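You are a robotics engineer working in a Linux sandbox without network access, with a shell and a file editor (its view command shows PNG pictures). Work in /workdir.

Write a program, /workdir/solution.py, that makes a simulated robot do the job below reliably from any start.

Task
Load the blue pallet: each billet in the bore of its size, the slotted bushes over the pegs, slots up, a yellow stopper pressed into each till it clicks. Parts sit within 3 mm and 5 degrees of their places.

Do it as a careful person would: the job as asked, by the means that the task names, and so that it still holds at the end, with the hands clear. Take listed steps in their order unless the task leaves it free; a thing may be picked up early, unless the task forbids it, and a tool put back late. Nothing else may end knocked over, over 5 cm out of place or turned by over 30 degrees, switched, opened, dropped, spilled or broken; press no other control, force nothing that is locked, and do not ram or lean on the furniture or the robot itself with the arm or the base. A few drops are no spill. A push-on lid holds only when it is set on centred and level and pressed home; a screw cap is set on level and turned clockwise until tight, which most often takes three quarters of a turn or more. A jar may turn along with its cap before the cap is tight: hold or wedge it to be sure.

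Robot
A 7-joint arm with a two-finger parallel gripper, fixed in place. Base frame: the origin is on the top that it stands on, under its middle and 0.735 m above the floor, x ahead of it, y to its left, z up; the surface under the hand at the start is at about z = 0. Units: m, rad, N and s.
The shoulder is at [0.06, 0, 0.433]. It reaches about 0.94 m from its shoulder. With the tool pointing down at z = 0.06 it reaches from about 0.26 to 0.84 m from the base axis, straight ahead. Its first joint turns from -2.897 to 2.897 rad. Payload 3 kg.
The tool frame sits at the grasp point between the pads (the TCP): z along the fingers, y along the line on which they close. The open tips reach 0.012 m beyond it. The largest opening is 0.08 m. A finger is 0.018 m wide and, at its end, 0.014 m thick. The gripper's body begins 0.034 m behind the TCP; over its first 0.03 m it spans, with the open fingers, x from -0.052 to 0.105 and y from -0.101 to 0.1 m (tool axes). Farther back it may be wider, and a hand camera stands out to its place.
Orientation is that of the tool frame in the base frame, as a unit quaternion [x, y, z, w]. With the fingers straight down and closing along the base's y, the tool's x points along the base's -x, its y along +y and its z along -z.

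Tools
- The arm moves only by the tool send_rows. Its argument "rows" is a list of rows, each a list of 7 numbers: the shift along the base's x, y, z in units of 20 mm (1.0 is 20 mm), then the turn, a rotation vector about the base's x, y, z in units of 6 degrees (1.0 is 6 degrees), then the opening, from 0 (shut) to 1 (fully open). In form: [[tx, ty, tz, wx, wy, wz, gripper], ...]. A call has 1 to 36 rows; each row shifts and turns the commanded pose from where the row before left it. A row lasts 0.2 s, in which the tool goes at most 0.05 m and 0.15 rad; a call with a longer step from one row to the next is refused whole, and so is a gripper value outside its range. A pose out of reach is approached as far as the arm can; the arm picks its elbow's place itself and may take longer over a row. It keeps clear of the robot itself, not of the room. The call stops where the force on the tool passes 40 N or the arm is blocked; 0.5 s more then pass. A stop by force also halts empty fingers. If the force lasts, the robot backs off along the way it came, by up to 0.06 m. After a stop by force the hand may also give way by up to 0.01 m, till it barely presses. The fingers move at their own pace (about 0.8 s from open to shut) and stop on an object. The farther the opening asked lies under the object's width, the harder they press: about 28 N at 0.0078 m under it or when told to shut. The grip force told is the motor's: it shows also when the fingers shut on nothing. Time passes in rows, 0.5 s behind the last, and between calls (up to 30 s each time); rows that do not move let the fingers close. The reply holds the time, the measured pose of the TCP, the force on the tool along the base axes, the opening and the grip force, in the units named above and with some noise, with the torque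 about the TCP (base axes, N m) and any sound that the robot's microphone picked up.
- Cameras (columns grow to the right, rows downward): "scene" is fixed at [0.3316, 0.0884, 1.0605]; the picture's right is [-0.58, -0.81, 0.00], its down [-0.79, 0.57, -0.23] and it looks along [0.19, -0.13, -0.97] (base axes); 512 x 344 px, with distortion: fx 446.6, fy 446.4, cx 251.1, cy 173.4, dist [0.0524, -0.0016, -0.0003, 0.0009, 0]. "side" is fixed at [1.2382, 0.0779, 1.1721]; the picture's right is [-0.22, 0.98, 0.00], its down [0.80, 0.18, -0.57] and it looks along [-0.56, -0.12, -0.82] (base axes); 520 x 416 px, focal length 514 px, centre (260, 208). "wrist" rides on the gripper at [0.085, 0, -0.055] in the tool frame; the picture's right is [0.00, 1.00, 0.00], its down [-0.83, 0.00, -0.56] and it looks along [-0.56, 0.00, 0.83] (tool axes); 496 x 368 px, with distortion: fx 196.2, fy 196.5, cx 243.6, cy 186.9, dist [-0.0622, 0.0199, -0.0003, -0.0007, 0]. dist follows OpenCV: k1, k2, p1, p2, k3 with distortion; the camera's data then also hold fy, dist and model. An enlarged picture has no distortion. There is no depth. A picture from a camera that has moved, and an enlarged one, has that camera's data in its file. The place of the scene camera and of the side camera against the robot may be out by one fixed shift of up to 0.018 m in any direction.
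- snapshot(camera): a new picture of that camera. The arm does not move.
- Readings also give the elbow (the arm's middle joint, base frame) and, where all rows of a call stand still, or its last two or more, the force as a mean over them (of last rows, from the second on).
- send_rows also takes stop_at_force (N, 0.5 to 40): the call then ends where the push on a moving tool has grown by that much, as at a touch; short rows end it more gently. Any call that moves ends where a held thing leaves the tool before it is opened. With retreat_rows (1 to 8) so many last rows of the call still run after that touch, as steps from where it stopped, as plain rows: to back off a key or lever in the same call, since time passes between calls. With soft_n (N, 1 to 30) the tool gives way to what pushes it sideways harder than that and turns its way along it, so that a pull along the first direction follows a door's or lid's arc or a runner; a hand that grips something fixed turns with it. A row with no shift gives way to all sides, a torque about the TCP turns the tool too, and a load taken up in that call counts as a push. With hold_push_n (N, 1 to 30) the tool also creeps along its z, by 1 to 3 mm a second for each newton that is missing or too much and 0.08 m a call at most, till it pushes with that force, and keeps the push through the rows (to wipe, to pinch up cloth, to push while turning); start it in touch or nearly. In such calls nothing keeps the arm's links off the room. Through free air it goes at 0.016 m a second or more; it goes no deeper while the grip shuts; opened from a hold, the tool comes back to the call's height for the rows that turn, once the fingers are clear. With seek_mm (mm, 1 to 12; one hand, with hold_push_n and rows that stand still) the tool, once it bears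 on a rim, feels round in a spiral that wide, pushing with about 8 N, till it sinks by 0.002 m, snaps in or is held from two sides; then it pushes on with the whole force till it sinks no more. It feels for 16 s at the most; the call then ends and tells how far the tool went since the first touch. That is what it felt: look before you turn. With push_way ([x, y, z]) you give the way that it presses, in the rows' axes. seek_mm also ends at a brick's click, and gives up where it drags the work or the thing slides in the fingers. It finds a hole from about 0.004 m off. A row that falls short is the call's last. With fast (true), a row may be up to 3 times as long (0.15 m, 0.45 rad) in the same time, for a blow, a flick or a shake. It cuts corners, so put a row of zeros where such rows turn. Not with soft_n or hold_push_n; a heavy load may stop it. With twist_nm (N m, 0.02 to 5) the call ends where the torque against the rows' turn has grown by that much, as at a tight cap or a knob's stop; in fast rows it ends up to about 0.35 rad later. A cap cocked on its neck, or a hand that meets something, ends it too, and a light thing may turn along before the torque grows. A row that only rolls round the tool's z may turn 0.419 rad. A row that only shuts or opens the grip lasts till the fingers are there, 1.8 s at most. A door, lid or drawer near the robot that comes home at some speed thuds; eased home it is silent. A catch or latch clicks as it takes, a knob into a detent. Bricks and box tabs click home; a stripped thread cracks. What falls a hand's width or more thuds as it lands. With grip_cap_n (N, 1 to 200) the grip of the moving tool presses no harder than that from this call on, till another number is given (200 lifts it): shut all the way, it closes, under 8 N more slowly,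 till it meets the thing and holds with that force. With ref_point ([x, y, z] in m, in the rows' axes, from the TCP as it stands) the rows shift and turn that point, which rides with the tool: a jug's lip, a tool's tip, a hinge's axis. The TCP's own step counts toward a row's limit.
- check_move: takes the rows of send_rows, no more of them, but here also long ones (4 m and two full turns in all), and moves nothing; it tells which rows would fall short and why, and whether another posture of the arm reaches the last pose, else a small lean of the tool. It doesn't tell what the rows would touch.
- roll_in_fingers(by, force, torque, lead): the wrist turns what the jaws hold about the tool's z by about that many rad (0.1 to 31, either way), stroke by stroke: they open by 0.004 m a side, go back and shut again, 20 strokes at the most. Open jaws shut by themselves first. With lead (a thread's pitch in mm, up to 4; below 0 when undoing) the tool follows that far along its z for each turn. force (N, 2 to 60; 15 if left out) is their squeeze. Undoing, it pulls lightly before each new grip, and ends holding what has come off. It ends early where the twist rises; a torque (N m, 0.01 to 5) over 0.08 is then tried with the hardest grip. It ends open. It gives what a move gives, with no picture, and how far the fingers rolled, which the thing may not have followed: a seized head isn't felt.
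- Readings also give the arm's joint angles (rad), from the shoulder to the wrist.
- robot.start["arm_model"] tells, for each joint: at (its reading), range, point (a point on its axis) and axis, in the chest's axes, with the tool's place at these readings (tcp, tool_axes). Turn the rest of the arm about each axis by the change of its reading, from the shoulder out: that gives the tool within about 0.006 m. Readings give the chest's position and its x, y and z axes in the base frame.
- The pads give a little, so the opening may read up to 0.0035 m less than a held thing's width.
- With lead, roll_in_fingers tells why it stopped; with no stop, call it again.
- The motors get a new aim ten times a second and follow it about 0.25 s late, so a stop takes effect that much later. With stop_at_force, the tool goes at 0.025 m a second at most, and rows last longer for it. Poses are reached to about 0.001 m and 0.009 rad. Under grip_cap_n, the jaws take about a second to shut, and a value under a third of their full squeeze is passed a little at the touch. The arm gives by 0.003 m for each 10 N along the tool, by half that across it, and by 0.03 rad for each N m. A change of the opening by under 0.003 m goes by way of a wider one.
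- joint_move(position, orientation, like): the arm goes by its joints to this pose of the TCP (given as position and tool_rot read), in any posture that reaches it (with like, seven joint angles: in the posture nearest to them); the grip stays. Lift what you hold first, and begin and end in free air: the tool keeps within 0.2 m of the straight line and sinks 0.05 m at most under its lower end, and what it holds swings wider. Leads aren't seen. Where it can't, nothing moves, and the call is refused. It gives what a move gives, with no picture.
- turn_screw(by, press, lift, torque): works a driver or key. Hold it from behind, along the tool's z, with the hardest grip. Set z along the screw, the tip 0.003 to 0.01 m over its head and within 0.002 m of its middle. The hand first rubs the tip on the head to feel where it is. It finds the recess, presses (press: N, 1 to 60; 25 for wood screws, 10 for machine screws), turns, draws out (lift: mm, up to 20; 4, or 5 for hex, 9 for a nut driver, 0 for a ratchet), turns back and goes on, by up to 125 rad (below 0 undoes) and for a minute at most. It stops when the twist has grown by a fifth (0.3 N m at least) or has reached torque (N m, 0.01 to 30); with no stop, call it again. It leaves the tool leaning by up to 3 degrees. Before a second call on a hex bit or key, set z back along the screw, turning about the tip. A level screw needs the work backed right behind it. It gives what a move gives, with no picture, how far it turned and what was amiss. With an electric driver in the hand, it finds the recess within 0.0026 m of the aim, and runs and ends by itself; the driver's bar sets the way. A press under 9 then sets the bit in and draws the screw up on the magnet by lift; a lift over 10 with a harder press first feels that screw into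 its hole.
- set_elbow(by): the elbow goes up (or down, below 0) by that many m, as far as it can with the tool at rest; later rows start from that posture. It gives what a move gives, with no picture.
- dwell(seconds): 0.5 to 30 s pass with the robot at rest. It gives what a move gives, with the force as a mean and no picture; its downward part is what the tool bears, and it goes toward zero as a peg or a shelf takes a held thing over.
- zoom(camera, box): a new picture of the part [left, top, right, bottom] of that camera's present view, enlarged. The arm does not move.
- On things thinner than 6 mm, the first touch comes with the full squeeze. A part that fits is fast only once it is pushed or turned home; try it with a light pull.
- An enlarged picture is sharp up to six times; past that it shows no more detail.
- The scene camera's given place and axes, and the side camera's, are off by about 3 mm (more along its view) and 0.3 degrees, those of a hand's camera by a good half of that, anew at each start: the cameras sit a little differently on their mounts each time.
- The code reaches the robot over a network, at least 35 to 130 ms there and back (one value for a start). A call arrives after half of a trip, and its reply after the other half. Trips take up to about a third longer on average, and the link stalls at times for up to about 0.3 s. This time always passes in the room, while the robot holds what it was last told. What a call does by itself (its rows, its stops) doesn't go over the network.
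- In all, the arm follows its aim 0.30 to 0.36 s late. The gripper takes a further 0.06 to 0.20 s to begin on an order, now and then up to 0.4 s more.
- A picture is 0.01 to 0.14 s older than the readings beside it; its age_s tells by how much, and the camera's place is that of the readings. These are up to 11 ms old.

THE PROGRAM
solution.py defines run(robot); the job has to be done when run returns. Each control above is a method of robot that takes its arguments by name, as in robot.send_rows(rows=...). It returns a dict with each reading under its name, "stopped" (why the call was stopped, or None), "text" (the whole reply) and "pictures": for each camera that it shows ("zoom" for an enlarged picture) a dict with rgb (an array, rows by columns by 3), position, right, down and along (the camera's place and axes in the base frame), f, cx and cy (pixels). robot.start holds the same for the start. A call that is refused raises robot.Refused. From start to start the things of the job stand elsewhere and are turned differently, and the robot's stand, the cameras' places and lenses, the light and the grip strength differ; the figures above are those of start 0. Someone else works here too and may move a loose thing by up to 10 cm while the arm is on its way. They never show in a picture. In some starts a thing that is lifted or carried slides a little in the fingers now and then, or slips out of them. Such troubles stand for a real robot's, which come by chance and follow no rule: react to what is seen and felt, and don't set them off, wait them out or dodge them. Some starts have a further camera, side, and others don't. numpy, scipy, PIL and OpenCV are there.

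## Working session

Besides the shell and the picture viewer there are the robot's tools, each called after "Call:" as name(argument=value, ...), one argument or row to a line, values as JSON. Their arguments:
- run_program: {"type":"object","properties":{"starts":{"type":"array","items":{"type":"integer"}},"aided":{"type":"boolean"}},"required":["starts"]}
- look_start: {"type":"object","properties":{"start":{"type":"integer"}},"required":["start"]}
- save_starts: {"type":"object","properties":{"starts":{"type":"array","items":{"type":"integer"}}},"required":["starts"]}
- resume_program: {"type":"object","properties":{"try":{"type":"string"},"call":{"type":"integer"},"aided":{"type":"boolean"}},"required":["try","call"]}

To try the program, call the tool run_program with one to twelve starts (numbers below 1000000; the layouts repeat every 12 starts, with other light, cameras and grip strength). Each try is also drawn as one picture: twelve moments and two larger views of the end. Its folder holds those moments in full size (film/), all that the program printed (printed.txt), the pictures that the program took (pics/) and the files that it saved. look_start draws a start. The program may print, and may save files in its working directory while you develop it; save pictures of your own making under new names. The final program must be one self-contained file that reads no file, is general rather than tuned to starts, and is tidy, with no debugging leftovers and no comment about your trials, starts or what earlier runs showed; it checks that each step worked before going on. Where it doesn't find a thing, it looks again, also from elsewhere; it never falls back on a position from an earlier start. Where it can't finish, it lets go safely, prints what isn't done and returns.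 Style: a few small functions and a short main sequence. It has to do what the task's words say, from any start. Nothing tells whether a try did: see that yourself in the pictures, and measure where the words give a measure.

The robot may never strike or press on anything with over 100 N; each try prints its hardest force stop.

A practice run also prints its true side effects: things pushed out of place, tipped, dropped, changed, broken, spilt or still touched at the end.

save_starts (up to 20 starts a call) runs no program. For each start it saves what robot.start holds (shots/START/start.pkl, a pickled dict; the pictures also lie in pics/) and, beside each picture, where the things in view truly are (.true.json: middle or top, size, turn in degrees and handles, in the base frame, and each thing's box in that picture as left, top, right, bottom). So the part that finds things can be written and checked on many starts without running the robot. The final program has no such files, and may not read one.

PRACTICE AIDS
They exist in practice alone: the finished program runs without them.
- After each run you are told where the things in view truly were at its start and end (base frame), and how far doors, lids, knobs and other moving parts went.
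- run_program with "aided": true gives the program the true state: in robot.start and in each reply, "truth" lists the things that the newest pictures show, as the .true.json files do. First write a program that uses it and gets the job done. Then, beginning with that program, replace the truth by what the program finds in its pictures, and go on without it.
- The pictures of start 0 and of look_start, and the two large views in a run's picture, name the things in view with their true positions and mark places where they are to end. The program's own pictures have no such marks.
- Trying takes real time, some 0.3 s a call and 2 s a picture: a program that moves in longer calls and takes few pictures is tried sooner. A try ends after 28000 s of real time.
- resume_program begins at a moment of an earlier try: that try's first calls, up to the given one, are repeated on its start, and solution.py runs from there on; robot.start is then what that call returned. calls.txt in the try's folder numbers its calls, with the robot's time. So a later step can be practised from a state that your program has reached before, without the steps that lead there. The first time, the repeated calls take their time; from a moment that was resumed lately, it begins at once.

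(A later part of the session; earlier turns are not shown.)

Call:
run_program(
  starts=[12,13,14,15,16,17,18,19,20,21,22,23],
)

```text
start 12: the program ran to its end; ended at 66 s after 51 calls; force stops 0; side effects: none; picture: runs/018_start12/film.png
truly, at the start (base frame, m): thirty five millimetre billet middle [0.63, -0.197, 0.025], turned 127.0 degrees; thirty millimetre billet middle [0.598, 0.077, 0.025], turned -43.0 degrees; twenty five millimetre billet middle [0.913, -0.073, 0.025], turned -50.0 degrees; twenty millimetre billet middle [0.73, -0.043, 0.025], turned -62.0 degrees; slotted bush middle [0.409, -0.162, 0.025], turned -119.0 degrees; slotted bush middle [0.257, 0.05, 0.025], turned -164.0 degrees; slotted bush middle [0.278, -0.125, 0.025], turned 91.0 degrees; slotted bush middle [0.337, -0.078, 0.025], turned 131.0 degrees; bush stopper middle [0.81, -0.099, 0.013], turned -14.0 degrees; bush stopper middle [0.75, 0.06, 0.013], turned -43.0 degrees; bush stopper middle [0.317, -0.242, 0.013], turned 34.0 degrees; bush stopper middle [0.19, -0.13, 0.013], turned -112.0 degrees; comparator head middle [0.3, -0.463, 0.187], slid to 0.0003 (shut 0.0, open 0.042); pulse button middle [0.492, -0.355, 0.075], slid to -0.0 (shut 0.0, open 0.004); demagnetiser power switch middle [0.492, -0.43, 0.081], turned to 0.0 degrees (shut 0.0, open 60.0); bore plug middle [0.435, -0.265, 0.018], turned 90.0 degrees
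truly, at the end (base frame, m): thirty five millimetre billet middle [0.63, -0.197, 0.025], turned 127.0 degrees; thirty millimetre billet middle [0.598, 0.077, 0.025], turned -43.0 degrees; twenty five millimetre billet middle [0.913, -0.073, 0.025], turned -50.0 degrees; twenty millimetre billet middle [0.73, -0.043, 0.025], turned -62.0 degrees; slotted bush middle [0.409, -0.162, 0.025], turned -119.0 degrees; slotted bush middle [0.257, 0.05, 0.025], turned -164.0 degrees; slotted bush middle [0.278, -0.125, 0.025], turned 91.0 degrees; slotted bush middle [0.337, -0.078, 0.025], turned 131.0 degrees; bush stopper middle [0.81, -0.099, 0.013], turned -14.0 degrees; bush stopper middle [0.75, 0.06, 0.013], turned -43.0 degrees; bush stopper middle [0.317, -0.242, 0.013], turned 34.0 degrees; bush stopper middle [0.19, -0.13, 0.013], turned -112.0 degrees; parts pallet middle [0.54, -0.025, 0.026], turned -180.0 degrees
truly, parts that move: comparator head slides from 0 (shut) to 42 (open) mm: 0.3 at the start, 0.3 to 0.3 on the way, 0.3 at the end; pulse button slides from 0 (shut) to 4 (open) mm: -0 at the start, -0 to -0 on the way, -0 at the end; demagnetiser power switch turns from 0 (shut) to 60 (open) degrees: 0 at the start, 0 to 0 on the way, 0 at the end; vice jaw slides from 0 (shut) to 36 (open) mm: 0 at the start, 0 to 0 on the way, 0 at the end

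start 13: the program ran to its end; ended at 64 s after 51 calls; force stops 0; side effects: none; picture: runs/018_start13/film.png
truly, at the start (base frame, m): thirty five millimetre billet middle [0.491, -0.519, 0.025], turned -32.0 degrees; thirty millimetre billet middle [0.374, -0.737, 0.025], turned -169.0 degrees; twenty five millimetre billet middle [0.221, -0.406, 0.025], turned 78.0 degrees; twenty millimetre billet middle [0.319, -0.539, 0.025], turned -78.0 degrees; slotted bush middle [0.165, -0.337, 0.025], turned 22.0 degrees; slotted bush middle [0.184, -0.248, 0.025], turned -129.0 degrees; slotted bush middle [0.074, -0.258, 0.025], turned -121.0 degrees; slotted bush middle [0.262, -0.221, 0.025], turned 154.0 degrees; bush stopper middle [0.464, -0.604, 0.013], turned 96.0 degrees; bush stopper middle [0.419, -0.657, 0.013], turned 70.0 degrees; bush stopper middle [0.262, -0.587, 0.013], turned -90.0 degrees; bush stopper middle [0.336, -0.231, 0.013], turned -145.0 degrees; parts pallet middle [0.364, -0.4, 0.026], turned 135.0 degrees
truly, at the end (base frame, m): thirty five millimetre billet middle [0.491, -0.519, 0.025], turned -32.0 degrees; thirty millimetre billet middle [0.374, -0.737, 0.025], turned -169.0 degrees; twenty five millimetre billet middle [0.221, -0.406, 0.025], turned 78.0 degrees; twenty millimetre billet middle [0.319, -0.539, 0.025], turned -78.0 degrees; slotted bush middle [0.165, -0.337, 0.025], turned 22.0 degrees; slotted bush middle [0.184, -0.248, 0.025], turned -129.0 degrees; slotted bush middle [0.074, -0.258, 0.025], turned -121.0 degrees; slotted bush middle [0.262, -0.221, 0.025], turned 154.0 degrees; bush stopper middle [0.464, -0.604, 0.013], turned 96.0 degrees; bush stopper middle [0.419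, -0.657, 0.013], turned 70.0 degrees; bush stopper middle [0.262, -0.587, 0.013], turned -90.0 degrees; bush stopper middle [0.336, -0.231, 0.013], turned -145.0 degrees; parts pallet middle [0.364, -0.4, 0.026], turned 135.0 degrees
truly, parts that move: pulse button slides from 0 (shut) to 4 (open) mm: -0 at the start, -0 to -0 on the way, -0 at the end; vice jaw slides from 0 (shut) to 36 (open) mm: 0 at the start, 0 to 0 on the way, 0 at the end; demagnetiser power switch turns from 0 (shut) to 60 (open) degrees: 0 at the start, 0 to 0 on the way, 0 at the end; comparator head slides from 0 (shut) to 42 (open) mm: 0.3 at the start, 0.3 to 0.3 on the way, 0.3 at the end; comparator power button slides from 0 (shut) to 4 (open) mm: -0 at the start, -0 to -0 on the way, -0 at the end

start 14: the program ran to its end; ended at 70 s after 51 calls; force stops 0; side effects: none; picture: runs/018_start14/film.png
truly, at the start (base frame, m): thirty five millimetre billet middle [0.908, 0.039, 0.025], turned -1.0 degrees; thirty millimetre billet middle [0.803, -0.108, 0.025], turned -6.0 degrees; twenty five millimetre billet middle [0.728, -0.026, 0.025], turned 103.0 degrees; twenty millimetre billet middle [0.709, -0.081, 0.025], turned -167.0 degrees; slotted bush middle [0.464, -0.16, 0.025], turned 78.0 degrees; slotted bush middle [0.322, -0.287, 0.025], turned 53.0 degrees; slotted bush middle [0.298, -0.043, 0.025], turned 157.0 degrees; slotted bush middle [0.533, 0.076, 0.025], turned 81.0 degrees; bush stopper middle [0.713, 0.059, 0.013], turned -95.0 degrees; bush stopper middle [0.525, -0.144, 0.013], turned 40.0 degrees; bush stopper middle [0.376, -0.125, 0.013], turned -118.0 degrees; bush stopper middle [0.564, -0.237, 0.013], turned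 -13.0 degrees
truly, at the end (base frame, m): thirty five millimetre billet middle [0.908, 0.039, 0.025], turned -1.0 degrees; thirty millimetre billet middle [0.803, -0.108, 0.025], turned -6.0 degrees; twenty five millimetre billet middle [0.728, -0.026, 0.025], turned 103.0 degrees; twenty millimetre billet middle [0.709, -0.081, 0.025], turned -167.0 degrees; slotted bush middle [0.464, -0.16, 0.025], turned 78.0 degrees; slotted bush middle [0.322, -0.287, 0.025], turned 53.0 degrees; slotted bush middle [0.298, -0.043, 0.025], turned 157.0 degrees; slotted bush middle [0.533, 0.076, 0.025], turned 81.0 degrees; bush stopper middle [0.713, 0.059, 0.013], turned -95.0 degrees; bush stopper middle [0.525, -0.144, 0.013], turned 40.0 degrees; bush stopper middle [0.376, -0.125, 0.013], turned -118.0 degrees; bush stopper middle [0.564, -0.237, 0.013], turned -13.0 degrees; parts pallet middle [0.54, -0.025, 0.026], turned -180.0 degrees
truly, parts that move: pulse button slides from 0 (shut) to 4 (open) mm: -0 at the start, -0 to -0 on the way, -0 at the end; vice jaw slides from 0 (shut) to 36 (open) mm: 0 at the start, 0 to 0 on the way, 0 at the end; demagnetiser power switch turns from 0 (shut) to 60 (open) degrees: 0 at the start, 0 to 0 on the way, 0 at the end; comparator head slides from 0 (shut) to 42 (open) mm: 0.3 at the start, 0.3 to 0.3 on the way, 0.3 at the end

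start 15: the program ran to its end; ended at 73 s after 51 calls; force stops 0; side effects: none; picture: runs/018_start15/film.png
truly, at the start (base frame, m): thirty five millimetre billet middle [0.665, 0.271, 0.025], turned -38.0 degrees; thirty millimetre billet middle [0.57, 0.332, 0.025], turned -131.0 degrees; twenty five millimetre billet middle [0.613, 0.393, 0.025], turned -21.0 degrees; twenty millimetre billet middle [0.545, 0.215, 0.025], turned -40.0 degrees; slotted bush middle [0.392, 0.114, 0.025], turned 29.0 degrees; slotted bush middle [0.243, 0.187, 0.025], turned 74.0 degrees; slotted bush middle [0.267, 0.241, 0.025], turned -152.0 degrees; slotted bush middle [0.435, 0.161, 0.025], turned 112.0 degrees; bush stopper middle [0.519, 0.294, 0.013], turned 135.0 degrees; bush stopper middle [0.613, 0.607, 0.013], turned 49.0 degrees; bush stopper middle [0.162, 0.217, 0.013], turned -70.0 degrees; bush stopper middle [0.469, 0.221, 0.013], turned -121.0 degrees; comparator head middle [0.54, -0.115, 0.187], slid to 0.0003 (shut 0.0, open 0.042); pulse button middle [0.599, 0.097, 0.075], slid to -0.0 (shut 0.0, open 0.004); demagnetiser power switch middle [0.652, 0.044, 0.081], turned to 0.0 degrees (shut 0.0, open 60.0); bore plug middle [0.495, 0.12, 0.018], turned 135.0 degrees
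truly, at the end (base frame, m): thirty five millimetre billet middle [0.665, 0.271, 0.025], turned -38.0 degrees; thirty millimetre billet middle [0.57, 0.332, 0.025], turned -131.0 degrees; twenty five millimetre billet middle [0.613, 0.393, 0.025], turned -21.0 degrees; twenty millimetre billet middle [0.545, 0.215, 0.025], turned -40.0 degrees; slotted bush middle [0.392, 0.114, 0.025], turned 29.0 degrees; slotted bush middle [0.243, 0.187, 0.025], turned 74.0 degrees; slotted bush middle [0.267, 0.241, 0.025], turned -152.0 degrees; slotted bush middle [0.435, 0.161, 0.025], turned 112.0 degrees; bush stopper middle [0.519, 0.294, 0.013], turned 135.0 degrees; bush stopper middle [0.613, 0.607, 0.013], turned 49.0 degrees; bush stopper middle [0.162, 0.217, 0.013], turned -70.0 degrees; bush stopper middle [0.469, 0.221, 0.013], turned -121.0 degrees; parts pallet middle [0.4, 0.364, 0.026], turned -135.0 degrees
truly, parts that move: comparator head slides from 0 (shut) to 42 (open) mm: 0.3 at the start, 0.3 to 0.3 on the way, 0.3 at the end; pulse button slides from 0 (shut) to 4 (open) mm: -0 at the start, -0 to -0 on the way, -0 at the end; demagnetiser power switch turns from 0 (shut) to 60 (open) degrees: 0 at the start, 0 to 0 on the way, 0 at the end; vice jaw slides from 0 (shut) to 36 (open) mm: 0 at the start, 0 to 0 on the way, 0 at the end

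start 16: the program ran to its end; ended at 72 s after 51 calls; force stops 0; side effects: none; picture: runs/018_start16/film.png
truly, at the start (base frame, m): thirty five millimetre billet middle [0.907, -0.025, 0.025], turned -174.0 degrees; thirty millimetre billet middle [0.767, -0.194, 0.025], turned -174.0 degrees; twenty five millimetre billet middle [0.716, -0.125, 0.025], turned -92.0 degrees; twenty millimetre billet middle [0.618, 0.073, 0.025], turned -155.0 degrees; slotted bush middle [0.262, -0.12, 0.025], turned 5.0 degrees; slotted bush middle [0.343, -0.209, 0.025], turned -92.0 degrees; slotted bush middle [0.529, -0.196, 0.025], turned 179.0 degrees; slotted bush middle [0.523, -0.252, 0.025], turned 178.0 degrees; bush stopper middle [0.592, -0.184, 0.013], turned 37.0 degrees; bush stopper middle [0.748, 0.023, 0.013], turned 21.0 degrees; bush stopper middle [0.353, -0.076, 0.013], turned -98.0 degrees; bush stopper middle [0.248, -0.023, 0.013], turned -24.0 degrees; parts pallet middle [0.54, -0.025, 0.026], turned 180.0 degrees; bore plug middle [0.4, -0.245, 0.018], turned 90.0 degrees; bore plug middle [0.435, -0.265, 0.018], turned 90.0 degrees; pulse button middle [0.492, -0.355, 0.075], slid to -0.0 (shut 0.0, open 0.004)
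truly, at the end (base frame, m): thirty five millimetre billet middle [0.907, -0.025, 0.025], turned -174.0 degrees; thirty millimetre billet middle [0.767, -0.194, 0.025], turned -174.0 degrees; twenty five millimetre billet middle [0.716, -0.125, 0.025], turned -92.0 degrees; twenty millimetre billet middle [0.618, 0.073, 0.025], turned -155.0 degrees; slotted bush middle [0.262, -0.12, 0.025], turned 5.0 degrees; slotted bush middle [0.343, -0.209, 0.025], turned -92.0 degrees; slotted bush middle [0.529, -0.196, 0.025], turned 179.0 degrees; slotted bush middle [0.523, -0.252, 0.025], turned 178.0 degrees; bush stopper middle [0.592, -0.184, 0.013], turned 37.0 degrees; bush stopper middle [0.748, 0.023, 0.013], turned 21.0 degrees; bush stopper middle [0.353, -0.076, 0.013], turned -98.0 degrees; bush stopper middle [0.248, -0.023, 0.013], turned -24.0 degrees; parts pallet middle [0.54, -0.025, 0.026], turned 180.0 degrees
truly, parts that move: pulse button slides from 0 (shut) to 4 (open) mm: -0 at the start, -0 to -0 on the way, -0 at the end; vice jaw slides from 0 (shut) to 36 (open) mm: 0 at the start, 0 to 0 on the way, 0 at the end; demagnetiser power switch turns from 0 (shut) to 60 (open) degrees: 0 at the start, 0 to 0 on the way, 0 at the end; comparator head slides from 0 (shut) to 42 (open) mm: 0.3 at the start, 0.3 to 0.3 on the way, 0.3 at the end

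start 17: the program ran to its end; ended at 68 s after 51 calls; force stops 0; side effects: none; picture: runs/018_start17/film.png
truly, at the start (base frame, m): thirty five millimetre billet middle [0.759, -0.123, 0.025], turned -150.0 degrees; thirty millimetre billet middle [0.648, -0.131, 0.025], turned 3.0 degrees; twenty five millimetre billet middle [0.754, 0.02, 0.025], turned -45.0 degrees; twenty millimetre billet middle [0.712, -0.029, 0.025], turned 36.0 degrees; slotted bush middle [0.454, -0.214, 0.025], turned -85.0 degrees; slotted bush middle [0.194, 0.055, 0.025], turned 169.0 degrees; slotted bush middle [0.267, 0.039, 0.025], turned -96.0 degrees; slotted bush middle [0.331, -0.165, 0.025], turned 136.0 degrees; bush stopper middle [0.409, -0.151, 0.013], turned -112.0 degrees; bush stopper middle [0.767, -0.027, 0.013], turned 0.0 degrees; bush stopper middle [0.252, -0.269, 0.013], turned -77.0 degrees; bush stopper middle [0.301, -0.097, 0.013], turned 72.0 degrees; parts pallet middle [0.49, -0.025, 0.026], turned -180.0 degrees; bore plug middle [0.35, -0.245, 0.018], turned 90.0 degrees; bore plug middle [0.385, -0.265, 0.018], turned 90.0 degrees; pulse button middle [0.442, -0.355, 0.075], slid to -0.0 (shut 0.0, open 0.004)
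truly, at the end (base frame, m): thirty five millimetre billet middle [0.759, -0.123, 0.025], turned -150.0 degrees; thirty millimetre billet middle [0.648, -0.131, 0.025], turned 3.0 degrees; twenty five millimetre billet middle [0.754, 0.02, 0.025], turned -45.0 degrees; twenty millimetre billet middle [0.712, -0.029, 0.025], turned 36.0 degrees; slotted bush middle [0.454, -0.214, 0.025], turned -85.0 degrees; slotted bush middle [0.194, 0.055, 0.025], turned 169.0 degrees; slotted bush middle [0.267, 0.039, 0.025], turned -96.0 degrees; slotted bush middle [0.331, -0.165, 0.025], turned 136.0 degrees; bush stopper middle [0.409, -0.151, 0.013], turned -112.0 degrees; bush stopper middle [0.767, -0.027, 0.013], turned 0.0 degrees; bush stopper middle [0.252, -0.269, 0.013], turned -77.0 degrees; bush stopper middle [0.301, -0.097, 0.013], turned 72.0 degrees; parts pallet middle [0.49, -0.025, 0.026], turned -180.0 degrees
truly, parts that move: pulse button slides from 0 (shut) to 4 (open) mm: -0 at the start, -0 to -0 on the way, -0 at the end; demagnetiser power switch turns from 0 (shut) to 60 (open) degrees: 0 at the start, 0 to 0 on the way, 0 at the end; vice jaw slides from 0 (shut) to 36 (open) mm: 0 at the start, 0 to 0 on the way, 0 at the end; comparator head slides from 0 (shut) to 42 (open) mm: 0.3 at the start, 0.3 to 0.3 on the way, 0.3 at the end

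start 18: the program ran to its end; ended at 69 s after 51 calls; force stops 0; side effects: none; picture: runs/018_start18/film.png
truly, at the start (base frame, m): thirty five millimetre billet middle [0.679, -0.015, 0.025], turned 13.0 degrees; thirty millimetre billet middle [0.684, -0.205, 0.025], turned -81.0 degrees; twenty five millimetre billet middle [0.551, 0.134, 0.025], turned 33.0 degrees; twenty millimetre billet middle [0.472, -0.176, 0.025], turned -91.0 degrees; slotted bush middle [0.215, 0.108, 0.025], turned 113.0 degrees; slotted bush middle [0.468, 0.129, 0.025], turned 122.0 degrees; slotted bush middle [0.447, -0.127, 0.025], turned 73.0 degrees; slotted bush middle [0.186, 0.051, 0.025], turned -166.0 degrees; bush stopper middle [0.534, -0.124, 0.013], turned -178.0 degrees; bush stopper middle [0.629, 0.049, 0.013], turned -161.0 degrees; bush stopper middle [0.537, -0.077, 0.013], turned -50.0 degrees; bush stopper middle [0.214, -0.093, 0.013], turned -107.0 degrees; comparator head middle [0.2, -0.413, 0.187], slid to 0.0003 (shut 0.0, open 0.042); demagnetiser power switch middle [0.392, -0.38, 0.081], turned to 0.0 degrees (shut 0.0, open 60.0); pulse button middle [0.392, -0.305, 0.075], slid to -0.0 (shut 0.0, open 0.004); bore plug middle [0.335, -0.215, 0.018], turned 90.0 degrees
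truly, at the end (base frame, m): thirty five millimetre billet middle [0.679, -0.015, 0.025], turned 13.0 degrees; thirty millimetre billet middle [0.684, -0.205, 0.025], turned -81.0 degrees; twenty five millimetre billet middle [0.551, 0.134, 0.025], turned 33.0 degrees; twenty millimetre billet middle [0.472, -0.176, 0.025], turned -91.0 degrees; slotted bush middle [0.215, 0.108, 0.025], turned 113.0 degrees; slotted bush middle [0.468, 0.129, 0.025], turned 122.0 degrees; slotted bush middle [0.447, -0.127, 0.025], turned 73.0 degrees; slotted bush middle [0.186, 0.051, 0.025], turned -166.0 degrees; bush stopper middle [0.534, -0.124, 0.013], turned -178.0 degrees; bush stopper middle [0.629, 0.049, 0.013], turned -161.0 degrees; bush stopper middle [0.537, -0.077, 0.013], turned -50.0 degrees; bush stopper middle [0.214, -0.093, 0.013], turned -107.0 degrees; parts pallet middle [0.44, 0.025, 0.026], turned -180.0 degrees
truly, parts that move: comparator head slides from 0 (shut) to 42 (open) mm: 0.3 at the start, 0.3 to 0.3 on the way, 0.3 at the end; demagnetiser power switch turns from 0 (shut) to 60 (open) degrees: 0 at the start, 0 to 0 on the way, 0 at the end; pulse button slides from 0 (shut) to 4 (open) mm: -0 at the start, -0 to -0 on the way, -0 at the end; vice jaw slides from 0 (shut) to 36 (open) mm: 0 at the start, 0 to 0 on the way, 0 at the end; vice crank turns from 0 (shut) to 3240 (open) degrees: 0 at the start, 0 to 0 on the way, 0 at the end

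start 19: the program ran to its end; ended at 67 s after 51 calls; force stops 0; side effects: none; picture: runs/018_start19/film.png
truly, at the start (base frame, m): thirty five millimetre billet middle [0.718, -0.027, 0.025], turned 55.0 degrees; thirty millimetre billet middle [0.387, -0.095, 0.025], turned 64.0 degrees; twenty five millimetre billet middle [0.712, -0.089, 0.025], turned 70.0 degrees; twenty millimetre billet middle [0.769, -0.09, 0.025], turned -152.0 degrees; slotted bush middle [0.501, 0.118, 0.025], turned -90.0 degrees; slotted bush middle [0.325, -0.089, 0.025], turned 50.0 degrees; slotted bush middle [0.598, -0.099, 0.025], turned 173.0 degrees; slotted bush middle [0.254, -0.079, 0.025], turned 122.0 degrees; bush stopper middle [0.683, 0.035, 0.013], turned -108.0 degrees; bush stopper middle [0.567, -0.168, 0.013], turned 14.0 degrees; bush stopper middle [0.522, -0.097, 0.013], turned -162.0 degrees; bush stopper middle [0.28, 0.079, 0.013], turned -65.0 degrees; comparator head middle [0.25, -0.413, 0.187], slid to 0.0003 (shut 0.0, open 0.042); pulse button middle [0.442, -0.305, 0.075], slid to -0.0 (shut 0.0, open 0.004); demagnetiser power switch middle [0.442, -0.38, 0.081], turned to 0.0 degrees (shut 0.0, open 60.0); bore plug middle [0.385, -0.215, 0.018], turned 90.0 degrees
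truly, at the end (base frame, m): thirty five millimetre billet middle [0.718, -0.027, 0.025], turned 55.0 degrees; thirty millimetre billet middle [0.387, -0.095, 0.025], turned 64.0 degrees; twenty five millimetre billet middle [0.712, -0.089, 0.025], turned 70.0 degrees; twenty millimetre billet middle [0.769, -0.09, 0.025], turned -152.0 degrees; slotted bush middle [0.501, 0.118, 0.025], turned -90.0 degrees; slotted bush middle [0.325, -0.089, 0.025], turned 50.0 degrees; slotted bush middle [0.598, -0.099, 0.025], turned 173.0 degrees; slotted bush middle [0.254, -0.079, 0.025], turned 122.0 degrees; bush stopper middle [0.683, 0.035, 0.013], turned -108.0 degrees; bush stopper middle [0.567, -0.168, 0.013], turned 14.0 degrees; bush stopper middle [0.522, -0.097, 0.013], turned -162.0 degrees; bush stopper middle [0.28, 0.079, 0.013], turned -65.0 degrees; parts pallet middle [0.49, 0.025, 0.026], turned -180.0 degrees
truly, parts that move: comparator head slides from 0 (shut) to 42 (open) mm: 0.3 at the start, 0.3 to 0.3 on the way, 0.3 at the end; pulse button slides from 0 (shut) to 4 (open) mm: -0 at the start, -0 to -0 on the way, -0 at the end; demagnetiser power switch turns from 0 (shut) to 60 (open) degrees: 0 at the start, 0 to 0 on the way, 0 at the end; vice jaw slides from 0 (shut) to 36 (open) mm: 0 at the start, 0 to 0 on the way, 0 at the end

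start 20: the program ran to its end; ended at 68 s after 51 calls; force stops 0; side effects: none; picture: runs/018_start20/film.png
truly, at the start (base frame, m): thirty five millimetre billet middle [0.68, 0.386, 0.025], turned 9.0 degrees; thirty millimetre billet middle [0.499, 0.509, 0.025], turned 9.0 degrees; twenty five millimetre billet middle [0.482, 0.219, 0.025], turned 33.0 degrees; twenty millimetre billet middle [0.412, 0.599, 0.025], turned 63.0 degrees; slotted bush middle [0.426, 0.529, 0.025], turned 85.0 degrees; slotted bush middle [0.162, 0.198, 0.025], turned -116.0 degrees; slotted bush middle [0.308, 0.149, 0.025], turned 101.0 degrees; slotted bush middle [0.167, 0.278, 0.025], turned -168.0 degrees; bush stopper middle [0.442, 0.279, 0.013], turned 22.0 degrees; bush stopper middle [0.508, 0.63, 0.013], turned -32.0 degrees; bush stopper middle [0.362, 0.244, 0.013], turned 143.0 degrees; bush stopper middle [0.249, 0.167, 0.013], turned -65.0 degrees; pulse button middle [0.528, 0.097, 0.075], slid to -0.0 (shut 0.0, open 0.004); bore plug middle [0.424, 0.12, 0.018], turned 135.0 degrees; parts pallet middle [0.329, 0.364, 0.026], turned -135.0 degrees; demagnetiser power switch middle [0.581, 0.044, 0.081], turned to 0.0 degrees (shut 0.0, open 60.0)
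truly, at the end (base frame, m): thirty five millimetre billet middle [0.68, 0.386, 0.025], turned 9.0 degrees; thirty millimetre billet middle [0.499, 0.509, 0.025], turned 9.0 degrees; twenty five millimetre billet middle [0.482, 0.219, 0.025], turned 33.0 degrees; twenty millimetre billet middle [0.412, 0.599, 0.025], turned 63.0 degrees; slotted bush middle [0.426, 0.529, 0.025], turned 85.0 degrees; slotted bush middle [0.162, 0.198, 0.025], turned -116.0 degrees; slotted bush middle [0.308, 0.149, 0.025], turned 101.0 degrees; slotted bush middle [0.167, 0.278, 0.025], turned -168.0 degrees; bush stopper middle [0.442, 0.279, 0.013], turned 22.0 degrees; bush stopper middle [0.508, 0.63, 0.013], turned -32.0 degrees; bush stopper middle [0.362, 0.244, 0.013], turned 143.0 degrees; bush stopper middle [0.249, 0.167, 0.013], turned -65.0 degrees; parts pallet middle [0.329, 0.364, 0.026], turned -135.0 degrees
truly, parts that move: pulse button slides from 0 (shut) to 4 (open) mm: -0 at the start, -0 to -0 on the way, -0 at the end; demagnetiser power switch turns from 0 (shut) to 60 (open) degrees: 0 at the start, 0 to 0 on the way, 0 at the end; comparator head slides from 0 (shut) to 42 (open) mm: 0.3 at the start, 0.3 to 0.3 on the way, 0.3 at the end; vice jaw slides from 0 (shut) to 36 (open) mm: 0 at the start, 0 to 0 on the way, 0 at the end

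start 21: the program ran to its end; ended at 66 s after 51 calls; force stops 0; side effects: none; picture: runs/018_start21/film.png
truly, at the start (base frame, m): thirty five millimetre billet middle [0.706, -0.114, 0.025], turned 99.0 degrees; thirty millimetre billet middle [0.516, -0.229, 0.025], turned 19.0 degrees; twenty five millimetre billet middle [0.793, 0.028, 0.025], turned -106.0 degrees; twenty millimetre billet middle [0.622, -0.139, 0.025], turned -126.0 degrees; slotted bush middle [0.436, -0.185, 0.025], turned -111.0 degrees; slotted bush middle [0.369, -0.113, 0.025], turned -111.0 degrees; slotted bush middle [0.258, -0.199, 0.025], turned -121.0 degrees; slotted bush middle [0.317, -0.031, 0.025], turned -42.0 degrees; bush stopper middle [0.875, -0.001, 0.013], turned -112.0 degrees; bush stopper middle [0.474, -0.133, 0.013], turned 180.0 degrees; bush stopper middle [0.338, 0.07, 0.013], turned -148.0 degrees; bush stopper middle [0.369, -0.173, 0.013], turned -80.0 degrees; parts pallet middle [0.54, -0.025, 0.026], turned -180.0 degrees
truly, at the end (base frame, m): thirty five millimetre billet middle [0.706, -0.114, 0.025], turned 99.0 degrees; thirty millimetre billet middle [0.516, -0.229, 0.025], turned 19.0 degrees; twenty five millimetre billet middle [0.793, 0.028, 0.025], turned -106.0 degrees; twenty millimetre billet middle [0.622, -0.139, 0.025], turned -126.0 degrees; slotted bush middle [0.436, -0.185, 0.025], turned -111.0 degrees; slotted bush middle [0.369, -0.113, 0.025], turned -111.0 degrees; slotted bush middle [0.258, -0.199, 0.025], turned -121.0 degrees; slotted bush middle [0.317, -0.031, 0.025], turned -42.0 degrees; bush stopper middle [0.875, -0.001, 0.013], turned -112.0 degrees; bush stopper middle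 [0.474, -0.133, 0.013], turned 180.0 degrees; bush stopper middle [0.338, 0.07, 0.013], turned -148.0 degrees; bush stopper middle [0.369, -0.173, 0.013], turned -80.0 degrees; parts pallet middle [0.54, -0.025, 0.026], turned -180.0 degrees
truly, parts that move: pulse button slides from 0 (shut) to 4 (open) mm: -0 at the start, -0 to -0 on the way, -0 at the end; vice jaw slides from 0 (shut) to 36 (open) mm: 0 at the start, 0 to 0 on the way, 0 at the end; demagnetiser power switch turns from 0 (shut) to 60 (open) degrees: 0 at the start, 0 to 0 on the way, 0 at the end; comparator head slides from 0 (shut) to 42 (open) mm: 0.3 at the start, 0.3 to 0.3 on the way, 0.3 at the end

start 22: the program ran to its end; ended at 71 s after 51 calls; force stops 0; side effects: none; picture: runs/018_start22/film.png
truly, at the start (base frame, m): thirty five millimetre billet middle [0.664, -0.107, 0.025], turned -152.0 degrees; thirty millimetre billet middle [0.689, -0.175, 0.025], turned -81.0 degrees; twenty five millimetre billet middle [0.429, -0.187, 0.025], turned 148.0 degrees; twenty millimetre billet middle [0.683, 0.014, 0.025], turned -167.0 degrees; slotted bush middle [0.224, -0.057, 0.025], turned 152.0 degrees; slotted bush middle [0.436, 0.079, 0.025], turned 129.0 degrees; slotted bush middle [0.295, -0.185, 0.025], turned 177.0 degrees; slotted bush middle [0.161, -0.062, 0.025], turned -59.0 degrees; bush stopper middle [0.553, -0.146, 0.013], turned -3.0 degrees; bush stopper middle [0.293, -0.133, 0.013], turned 80.0 degrees; bush stopper middle [0.229, 0.021, 0.013], turned 104.0 degrees; bush stopper middle [0.499, -0.163, 0.013], turned 55.0 degrees; parts pallet middle [0.44, -0.025, 0.026], turned 180.0 degrees; bore plug middle [0.335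, -0.265, 0.018], turned 90.0 degrees; bore plug middle [0.3, -0.245, 0.018], turned 90.0 degrees
truly, at the end (base frame, m): thirty five millimetre billet middle [0.664, -0.107, 0.025], turned -152.0 degrees; thirty millimetre billet middle [0.689, -0.175, 0.025], turned -81.0 degrees; twenty five millimetre billet middle [0.429, -0.187, 0.025], turned 148.0 degrees; twenty millimetre billet middle [0.683, 0.014, 0.025], turned -167.0 degrees; slotted bush middle [0.224, -0.057, 0.025], turned 152.0 degrees; slotted bush middle [0.436, 0.079, 0.025], turned 129.0 degrees; slotted bush middle [0.295, -0.185, 0.025], turned 177.0 degrees; slotted bush middle [0.161, -0.062, 0.025], turned -59.0 degrees; bush stopper middle [0.553, -0.146, 0.013], turned -3.0 degrees; bush stopper middle [0.293, -0.133, 0.013], turned 80.0 degrees; bush stopper middle [0.229, 0.021, 0.013], turned 104.0 degrees; bush stopper middle [0.499, -0.163, 0.013], turned 55.0 degrees; parts pallet middle [0.44, -0.025, 0.026], turned 180.0 degrees
truly, parts that move: pulse button slides from 0 (shut) to 4 (open) mm: -0 at the start, -0 to -0 on the way, -0 at the end; vice jaw slides from 0 (shut) to 36 (open) mm: 0 at the start, 0 to 0 on the way, 0 at the end; vice crank turns from 0 (shut) to 3240 (open) degrees: 0 at the start, 0 to 0 on the way, 0 at the end; demagnetiser power switch turns from 0 (shut) to 60 (open) degrees: 0 at the start, 0 to 0 on the way, 0 at the end; comparator head slides from 0 (shut) to 42 (open) mm: 0.3 at the start, 0.3 to 0.3 on the way, 0.3 at the end

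start 23: the program ran to its end; ended at 70 s after 53 calls; force stops 0; side effects: none; picture: runs/018_start23/film.png
truly, at the start (base frame, m): thirty five millimetre billet middle [0.798, -0.08, 0.025], turned -173.0 degrees; thirty millimetre billet middle [0.747, 0.029, 0.025], turned 105.0 degrees; twenty five millimetre billet middle [0.596, -0.25, 0.025], turned 119.0 degrees; twenty millimetre billet middle [0.506, 0.071, 0.025], turned 0.0 degrees; slotted bush middle [0.719, -0.057, 0.025], turned 105.0 degrees; slotted bush middle [0.295, -0.209, 0.025], turned 37.0 degrees; slotted bush middle [0.641, 0.076, 0.025], turned -39.0 degrees; slotted bush middle [0.25, -0.029, 0.025], turned 170.0 degrees; bush stopper middle [0.646, -0.141, 0.013], turned -111.0 degrees; bush stopper middle [0.741, -0.122, 0.013], turned 117.0 degrees; bush stopper middle [0.526, -0.195, 0.013], turned 37.0 degrees; bush stopper middle [0.336, -0.023, 0.013], turned 75.0 degrees; parts pallet middle [0.54, -0.025, 0.026], turned -180.0 degrees; bore plug middle [0.4, -0.245, 0.018], turned 90.0 degrees; bore plug middle [0.435, -0.265, 0.018], turned 90.0 degrees; pulse button middle [0.492, -0.355, 0.075], slid to -0.0 (shut 0.0, open 0.004)
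truly, at the end (base frame, m): thirty five millimetre billet middle [0.798, -0.08, 0.025], turned -173.0 degrees; thirty millimetre billet middle [0.747, 0.029, 0.025], turned 105.0 degrees; twenty five millimetre billet middle [0.596, -0.25, 0.025], turned 119.0 degrees; twenty millimetre billet middle [0.506, 0.071, 0.025], turned 0.0 degrees; slotted bush middle [0.719, -0.057, 0.025], turned 105.0 degrees; slotted bush middle [0.295, -0.209, 0.025], turned 37.0 degrees; slotted bush middle [0.641, 0.076, 0.025], turned -39.0 degrees; slotted bush middle [0.25, -0.029, 0.025], turned 170.0 degrees; bush stopper middle [0.646, -0.141, 0.013], turned -111.0 degrees; bush stopper middle [0.741, -0.122, 0.013], turned 117.0 degrees; bush stopper middle [0.526, -0.195, 0.013], turned 37.0 degrees; bush stopper middle [0.336, -0.023, 0.013], turned 75.0 degrees; parts pallet middle [0.54, -0.025, 0.026], turned -180.0 degrees
truly, parts that move: pulse button slides from 0 (shut) to 4 (open) mm: -0 at the start, -0 to -0 on the way, -0 at the end; vice jaw slides from 0 (shut) to 36 (open) mm: 0 at the start, 0 to 0 on the way, 0 at the end; demagnetiser power switch turns from 0 (shut) to 60 (open) degrees: 0 at the start, 0 to 0 on the way, 0 at the end; comparator head slides from 0 (shut) to 42 (open) mm: 0.3 at the start, 0.3 to 0.3 on the way, 0.3 at the end
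```

```bash
cd /workdir && ls dev runs | head -100 && cat dev/build.sh && wc -l dev/p*.py && cat dev/p1_model.py
```

```text
dev:
a.png
b.png
ba.py
ba2.py
build.sh
collect.py
exp1.py
exp2.py
exp3.py
lay.py
lib0.py
lib1.py
load.py
lst.py
m_scene0.png
m_scene1.png
m_side0.png
m_side1.png
m_wrist0.png
m_wrist1.png
meas.py
mont.py
old1
p1_model.py
p2_vision.py
p3_plan.py
p4_arm.py
p5_job.py
p9_debug.py
rect.py
t1.py
t10.py
t10b.py
t2.py
t3.py
t4.py
t5.py
t6.py
t7.py
t8.py
t9.py
tile.py

runs:
002_start3
003_start2
004_start2
005_start10
006_start2
007_start11
007_start2
007_start4
008_start2
009_start2
010_start2
011_start0
011_start1
011_start10
011_start3
011_start6
011_start9
012_start1
013_start0
013_start1
013_start2
013_start3
013_start4
013_start5
014_start2
015_start2
016_start7
016_start8
016_start9
017_start10
017_start2
017_start3
017_start5
017_start6
017_start8
018_start12
018_start13
018_start14
018_start15
018_start16
018_start17
018_start18
018_start19
018_start20
018_start21
018_start22
018_start23
#!/bin/bash
cd /workdir
if [ "$1" = final ]; then cat dev/p[1-5]_*.py > solution.py; else cat dev/p[1-5]_*.py dev/p9_debug.py > solution.py; fi
python3 -c "import ast;ast.parse(open('solution.py').read())" && wc -l solution.py
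  218 dev/p1_model.py
  278 dev/p2_vision.py
  267 dev/p3_plan.py
  116 dev/p4_arm.py
  286 dev/p5_job.py
   69 dev/p9_debug.py
 1234 total
"""Load the blue pallet: billets into their bores, bushes over the pegs, a stopper into each bush.

Things are found by fitting the edges of simple solids to pictures of the hand camera, which is
first calibrated on the pallet. A pose is [x, y, z, yaw, tilt]: a turn about the vertical, then one
about the level y axis. It gives the TCP for the tool and the middle of the foot for a part.
"""
from collections import namedtuple
from contextlib import suppress
from dataclasses import dataclass, field, replace
from functools import cached_property, lru_cache
from itertools import product

import cv2
import numpy as np
from scipy import ndimage
from scipy.spatial import Delaunay
from scipy.spatial.transform import Rotation

# ---------------------------------------------------------------- shapes

# stack: coaxial cylinders, as (radius, bottom, top); rings: further round edges, as (radius, height);
# rests: the tilts in which the part can come to rest; tip: where the fingertips end on the upright part;
# holds: where a fallen part may be gripped; lean: the most that the hand may be tilted while it seats the part.
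Kind = namedtuple("Kind", "name stack rings rests tip holds lean")
BILLETS = [Kind(f"{mm} mm billet", ((mm / 2000, 0, 0.05),), (), (0, np.pi / 2), 0.026, (0.04, 0.025), 0.65)
           for mm in (20, 25, 30, 35)]
BUSH = Kind("slotted bush", ((0.015, 0, 0.05),), ((0.0103, 0.05), (0.015, 0.042), (0.015, 0.039), (0.0103, 0)),
            (0, np.pi / 2), 0.026, (0.04, 0.025), 0.65)
STOPPER = Kind("stopper", ((0.009, 0, 0.009), (0.013, 0.009, 0.012), (0.007, 0.012, 0.025)), (),
               (0, 1.13, np.pi / 2, 1.98, np.pi), 0.0135, (0.0105, 0.015), 0.4)
PEG = Kind("peg", ((0.0095, 0, 0.0225),), ((0.0077, 0.024),), (0,), 0, (), 0)

PLATE = np.array([0.13, 0.065, 0.028])  # half length, half width and height of the pallet
COLUMNS = (-0.093, -0.031, 0.031, 0.093)
BORE_ROW, PEG_ROW, BORE_MOUTH = 0.030, -0.033, 0.0018

# place: where the foot ends, on the pallet; depth: how far the part sinks in on its way there.
Seat = namedtuple("Seat", "kind place depth")
SEATS = ([Seat(kind, (x, BORE_ROW, 0.008), 0.020) for kind, x in zip(BILLETS, COLUMNS)]
         + [Seat(BUSH, (x, PEG_ROW, 0.028), 0.024) for x in COLUMNS]
         + [Seat(STOPPER, (x, PEG_ROW, 0.069), 0.009) for x in COLUMNS])

CAMERA_PLACE = np.array([0.085, 0, -0.055])  # in the tool frame
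SIGHT_LINE = np.array([-0.27, 0, 0.963])  # from the camera, just clear of the fingers
SHOULDER = np.array([0.06, 0, 0.433])
UP = np.array([0.0, 0.0, 1.0])

Part = namedtuple("Part", "kind pose")
Solid = namedtuple("Solid", "origin axes low high round")  # a box, or the cylinder along z within it


def axes_of(pose, flip=0.0):
    cy, sy, ct, st = np.cos(pose[3]), np.sin(pose[3]), np.cos(pose[4] + flip), np.sin(pose[4] + flip)
    return np.array([[cy * ct, -sy, cy * st], [sy * ct, cy, sy * st], [-st, 0, ct]])


def tool_axes(pose):
    """At no tilt the fingers point straight down; a positive tilt raises the camera."""
    return axes_of(pose, np.pi)


def placed(pose, local, tilt=0.0):
    """The pose at a point that is given in the frame of another pose, and tilted against it."""
    return np.r_[pose[:3] + axes_of(pose) @ local, pose[3], pose[4] + tilt]


def backed(pose, gap):
    return placed(pose, UP * gap)


def lifted(pose, rise):
    return pose + (0, 0, rise, 0, 0)


def turned(pose, yaw):
    return np.r_[pose[:3], yaw, pose[4]]


def middle(part):
    return placed(part.pose, UP * part.kind.stack[-1][2] / 2)[:3]


def upright(part):
    return abs(part.pose[4]) < 0.1


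def lies(part):
    return abs(np.sin(part.pose[4])) > 0.5


def underside(part):
    """The height of the lowest point of a part."""
    cos, sin = np.cos(part.pose[4]), abs(np.sin(part.pose[4]))
    return part.pose[2] + min(z * cos - r * sin for r, *ends in part.kind.stack for z in ends)


def rested(kind, point, yaw, tilt):
    """A part that rests on a level surface with its middle over a point of it."""
    part = Part(kind, np.r_[0, 0, 0, yaw, tilt])
    return Part(kind, np.r_[np.subtract(point[:3], (*middle(part)[:2], underside(part))), yaw, tilt])


def azimuth(point):
    return np.arctan2(point[1] - SHOULDER[1], point[0] - SHOULDER[0])


def wrapped(pose):
    """The same pose, with its yaw given within the turn that the arm's last joint covers."""
    lowest = azimuth(pose) - 0.75 * np.pi
    return turned(pose, lowest + (pose[3] - lowest) % (2 * np.pi))


def part_solids(part):
    return [Solid(part.pose[:3], axes_of(part.pose), np.array([-r, -r, z0]), np.array([r, r, z1]), True)
            for r, z0, z1 in part.kind.stack]


def plate_solid(pallet):
    return Solid(pallet[:3], axes_of(pallet), PLATE * (-1, -1, 0), PLATE, False)


def hand_boxes(opening):
    """Fingertips, fingers, palm, side box, camera, its stalk and the wrist, in the tool frame."""
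    h = opening / 2
    fingers = [((-0.009, h, -0.011), (0.009, h + 0.0145, 0.012)),
               ((-0.0105, h + 0.006, -0.023), (0.0105, h + 0.021, -0.011)),
               ((-0.0105, h + 0.008, -0.036), (0.0105, h + 0.027, -0.023))]
    fingers += [((lo[0], -hi[1], lo[2]), (hi[0], -lo[1], hi[2])) for lo, hi in fingers]
    body = [((-0.022, -0.101, -0.065), (0.022, 0.101, -0.034)), ((-0.031, -0.104, -0.115), (0.031, 0.104, -0.065)),
            ((-0.052, -0.022, -0.088), (-0.022, 0.022, -0.04)), ((0.072, -0.016, -0.08), (0.107, 0.016, -0.04)),
            ((0.03, -0.006, -0.105), (0.08, 0.006, -0.068)), ((-0.045, -0.085, -0.165), (0.05, 0.05, -0.115)),
            ((-0.05, -0.05, -0.24), (0.05, 0.05, -0.165))]
    return [(np.array(lo), np.array(hi)) for lo, hi in fingers + body]


def distance(solid, points):
    """The gap from points to a solid, along the axis of the solid on which it is largest."""
    local = (points - solid.origin) @ solid.axes
    gaps = np.maximum(solid.low - local, local - solid.high)
    across = np.hypot(local[..., 0], local[..., 1]) - solid.high[0] if solid.round else gaps[..., :2].max(-1)
    return np.maximum(across, gaps[..., 2])


def ray_span(solid, starts, ways, grow=0.0):
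    """How far along each ray it enters and leaves the solid; it misses where the first is larger."""
    p, d = (starts - solid.origin) @ solid.axes, ways @ solid.axes + 1e-12
    t0, t1 = (solid.low - grow - p) / d, (solid.high + grow - p) / d
    enter, leave = np.minimum(t0, t1).max(-1), np.maximum(t0, t1).min(-1)
    if solid.round:
        p, d = p[..., :2], d[..., :2]
        nearest = -(p * d).sum(-1) / (d * d).sum(-1)
        room = (solid.high[0] + grow) ** 2 - ((p + nearest[..., None] * d) ** 2).sum(-1)
        half = np.sign(room) * np.sqrt(np.abs(room) / (d * d).sum(-1))
        enter, leave = np.maximum(enter, nearest - half), np.minimum(leave, nearest + half)
    return enter, leave


def unhidden(points, eye, solids):
    spans = [ray_span(solid, points, eye - points, -0.0002) for solid in solids]
    return np.all([(enter > leave) | (leave < 0) for enter, leave in spans], 0)


def level_at(pallet, point):
    """The height of the surface under a point: the pallet's top or the bench."""
    return pallet[2] + PLATE[2] * (distance(plate_solid(pallet), np.r_[point[:2], pallet[2]]) < 0.002)


def ring(radius, centre):
    """Points and tangents, 2 mm apart, of a level circle."""
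    a = np.linspace(0, 2 * np.pi, int(radius * 3142), endpoint=False)
    return np.c_[radius * np.cos(a), radius * np.sin(a), 0 * a] + centre, np.c_[-np.sin(a), np.cos(a), 0 * a]


def line(start, end, spacing=0.002):
    way = np.subtract(end, start)
    count = max(1, int(np.linalg.norm(way) / spacing))
    share = (np.arange(count)[:, None] + 0.5) / count
    return start + share * way, np.tile(way / np.linalg.norm(way), (count, 1))


def joined(curves, pose=np.zeros(5)):
    points, tangents = (np.vstack(column) @ axes_of(pose).T for column in zip(*curves))
    return points + pose[:3], tangents


def part_edges(part, eye):
    """The rims of a part and its sides as they are seen from a point."""
    x, y, _ = (eye - part.pose[:3]) @ axes_of(part.pose)
    curves = [ring(r, UP * z) for r, z in part.kind.rings]
    for r, z0, z1 in part.kind.stack:
        curves += [ring(r, UP * z0), ring(r, UP * z1)]
        if np.hypot(x, y) > r:
            for a in np.arctan2(y, x) + np.arccos(r / np.hypot(x, y)) * np.array([-1, 1]):
                side = r * np.array([np.cos(a), np.sin(a), 0])
                curves.append(line(side + UP * z0, side + UP * z1))
    return joined(curves, part.pose)


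def pallet_parts(pallet, filled):
    """What stands on the pallet: the parts that are loaded and the pegs that are still bare."""
    return [Part(seat.kind if seat in filled else PEG, placed(pallet, seat.place))
            for seat in SEATS if seat in filled or seat.kind is BUSH]


def pallet_model(pallet, filled):
    """The edges of the pallet with its load, as a function of the eye, and the solids that hide them."""
    corners = PLATE * np.array([(1, 1, 1), (-1, 1, 1), (-1, -1, 1), (1, -1, 1)])
    flat = [line(corners[i - 1], corners[i], 0.003) for i in range(4)]
    flat += [ring(seat.kind.stack[0][0] + BORE_MOUTH, (*seat.place[:2], PLATE[2])) for seat in SEATS[:4]]
    parts = pallet_parts(pallet, filled)
    solids = [plate_solid(pallet)] + [solid for part in parts for solid in part_solids(part)]
    return lambda eye: joined([joined(flat, pallet)] + [part_edges(part, eye) for part in parts]), solids


def part_model(part, others=()):
    return lambda eye: part_edges(part, eye), part_solids(part) + list(others)
```

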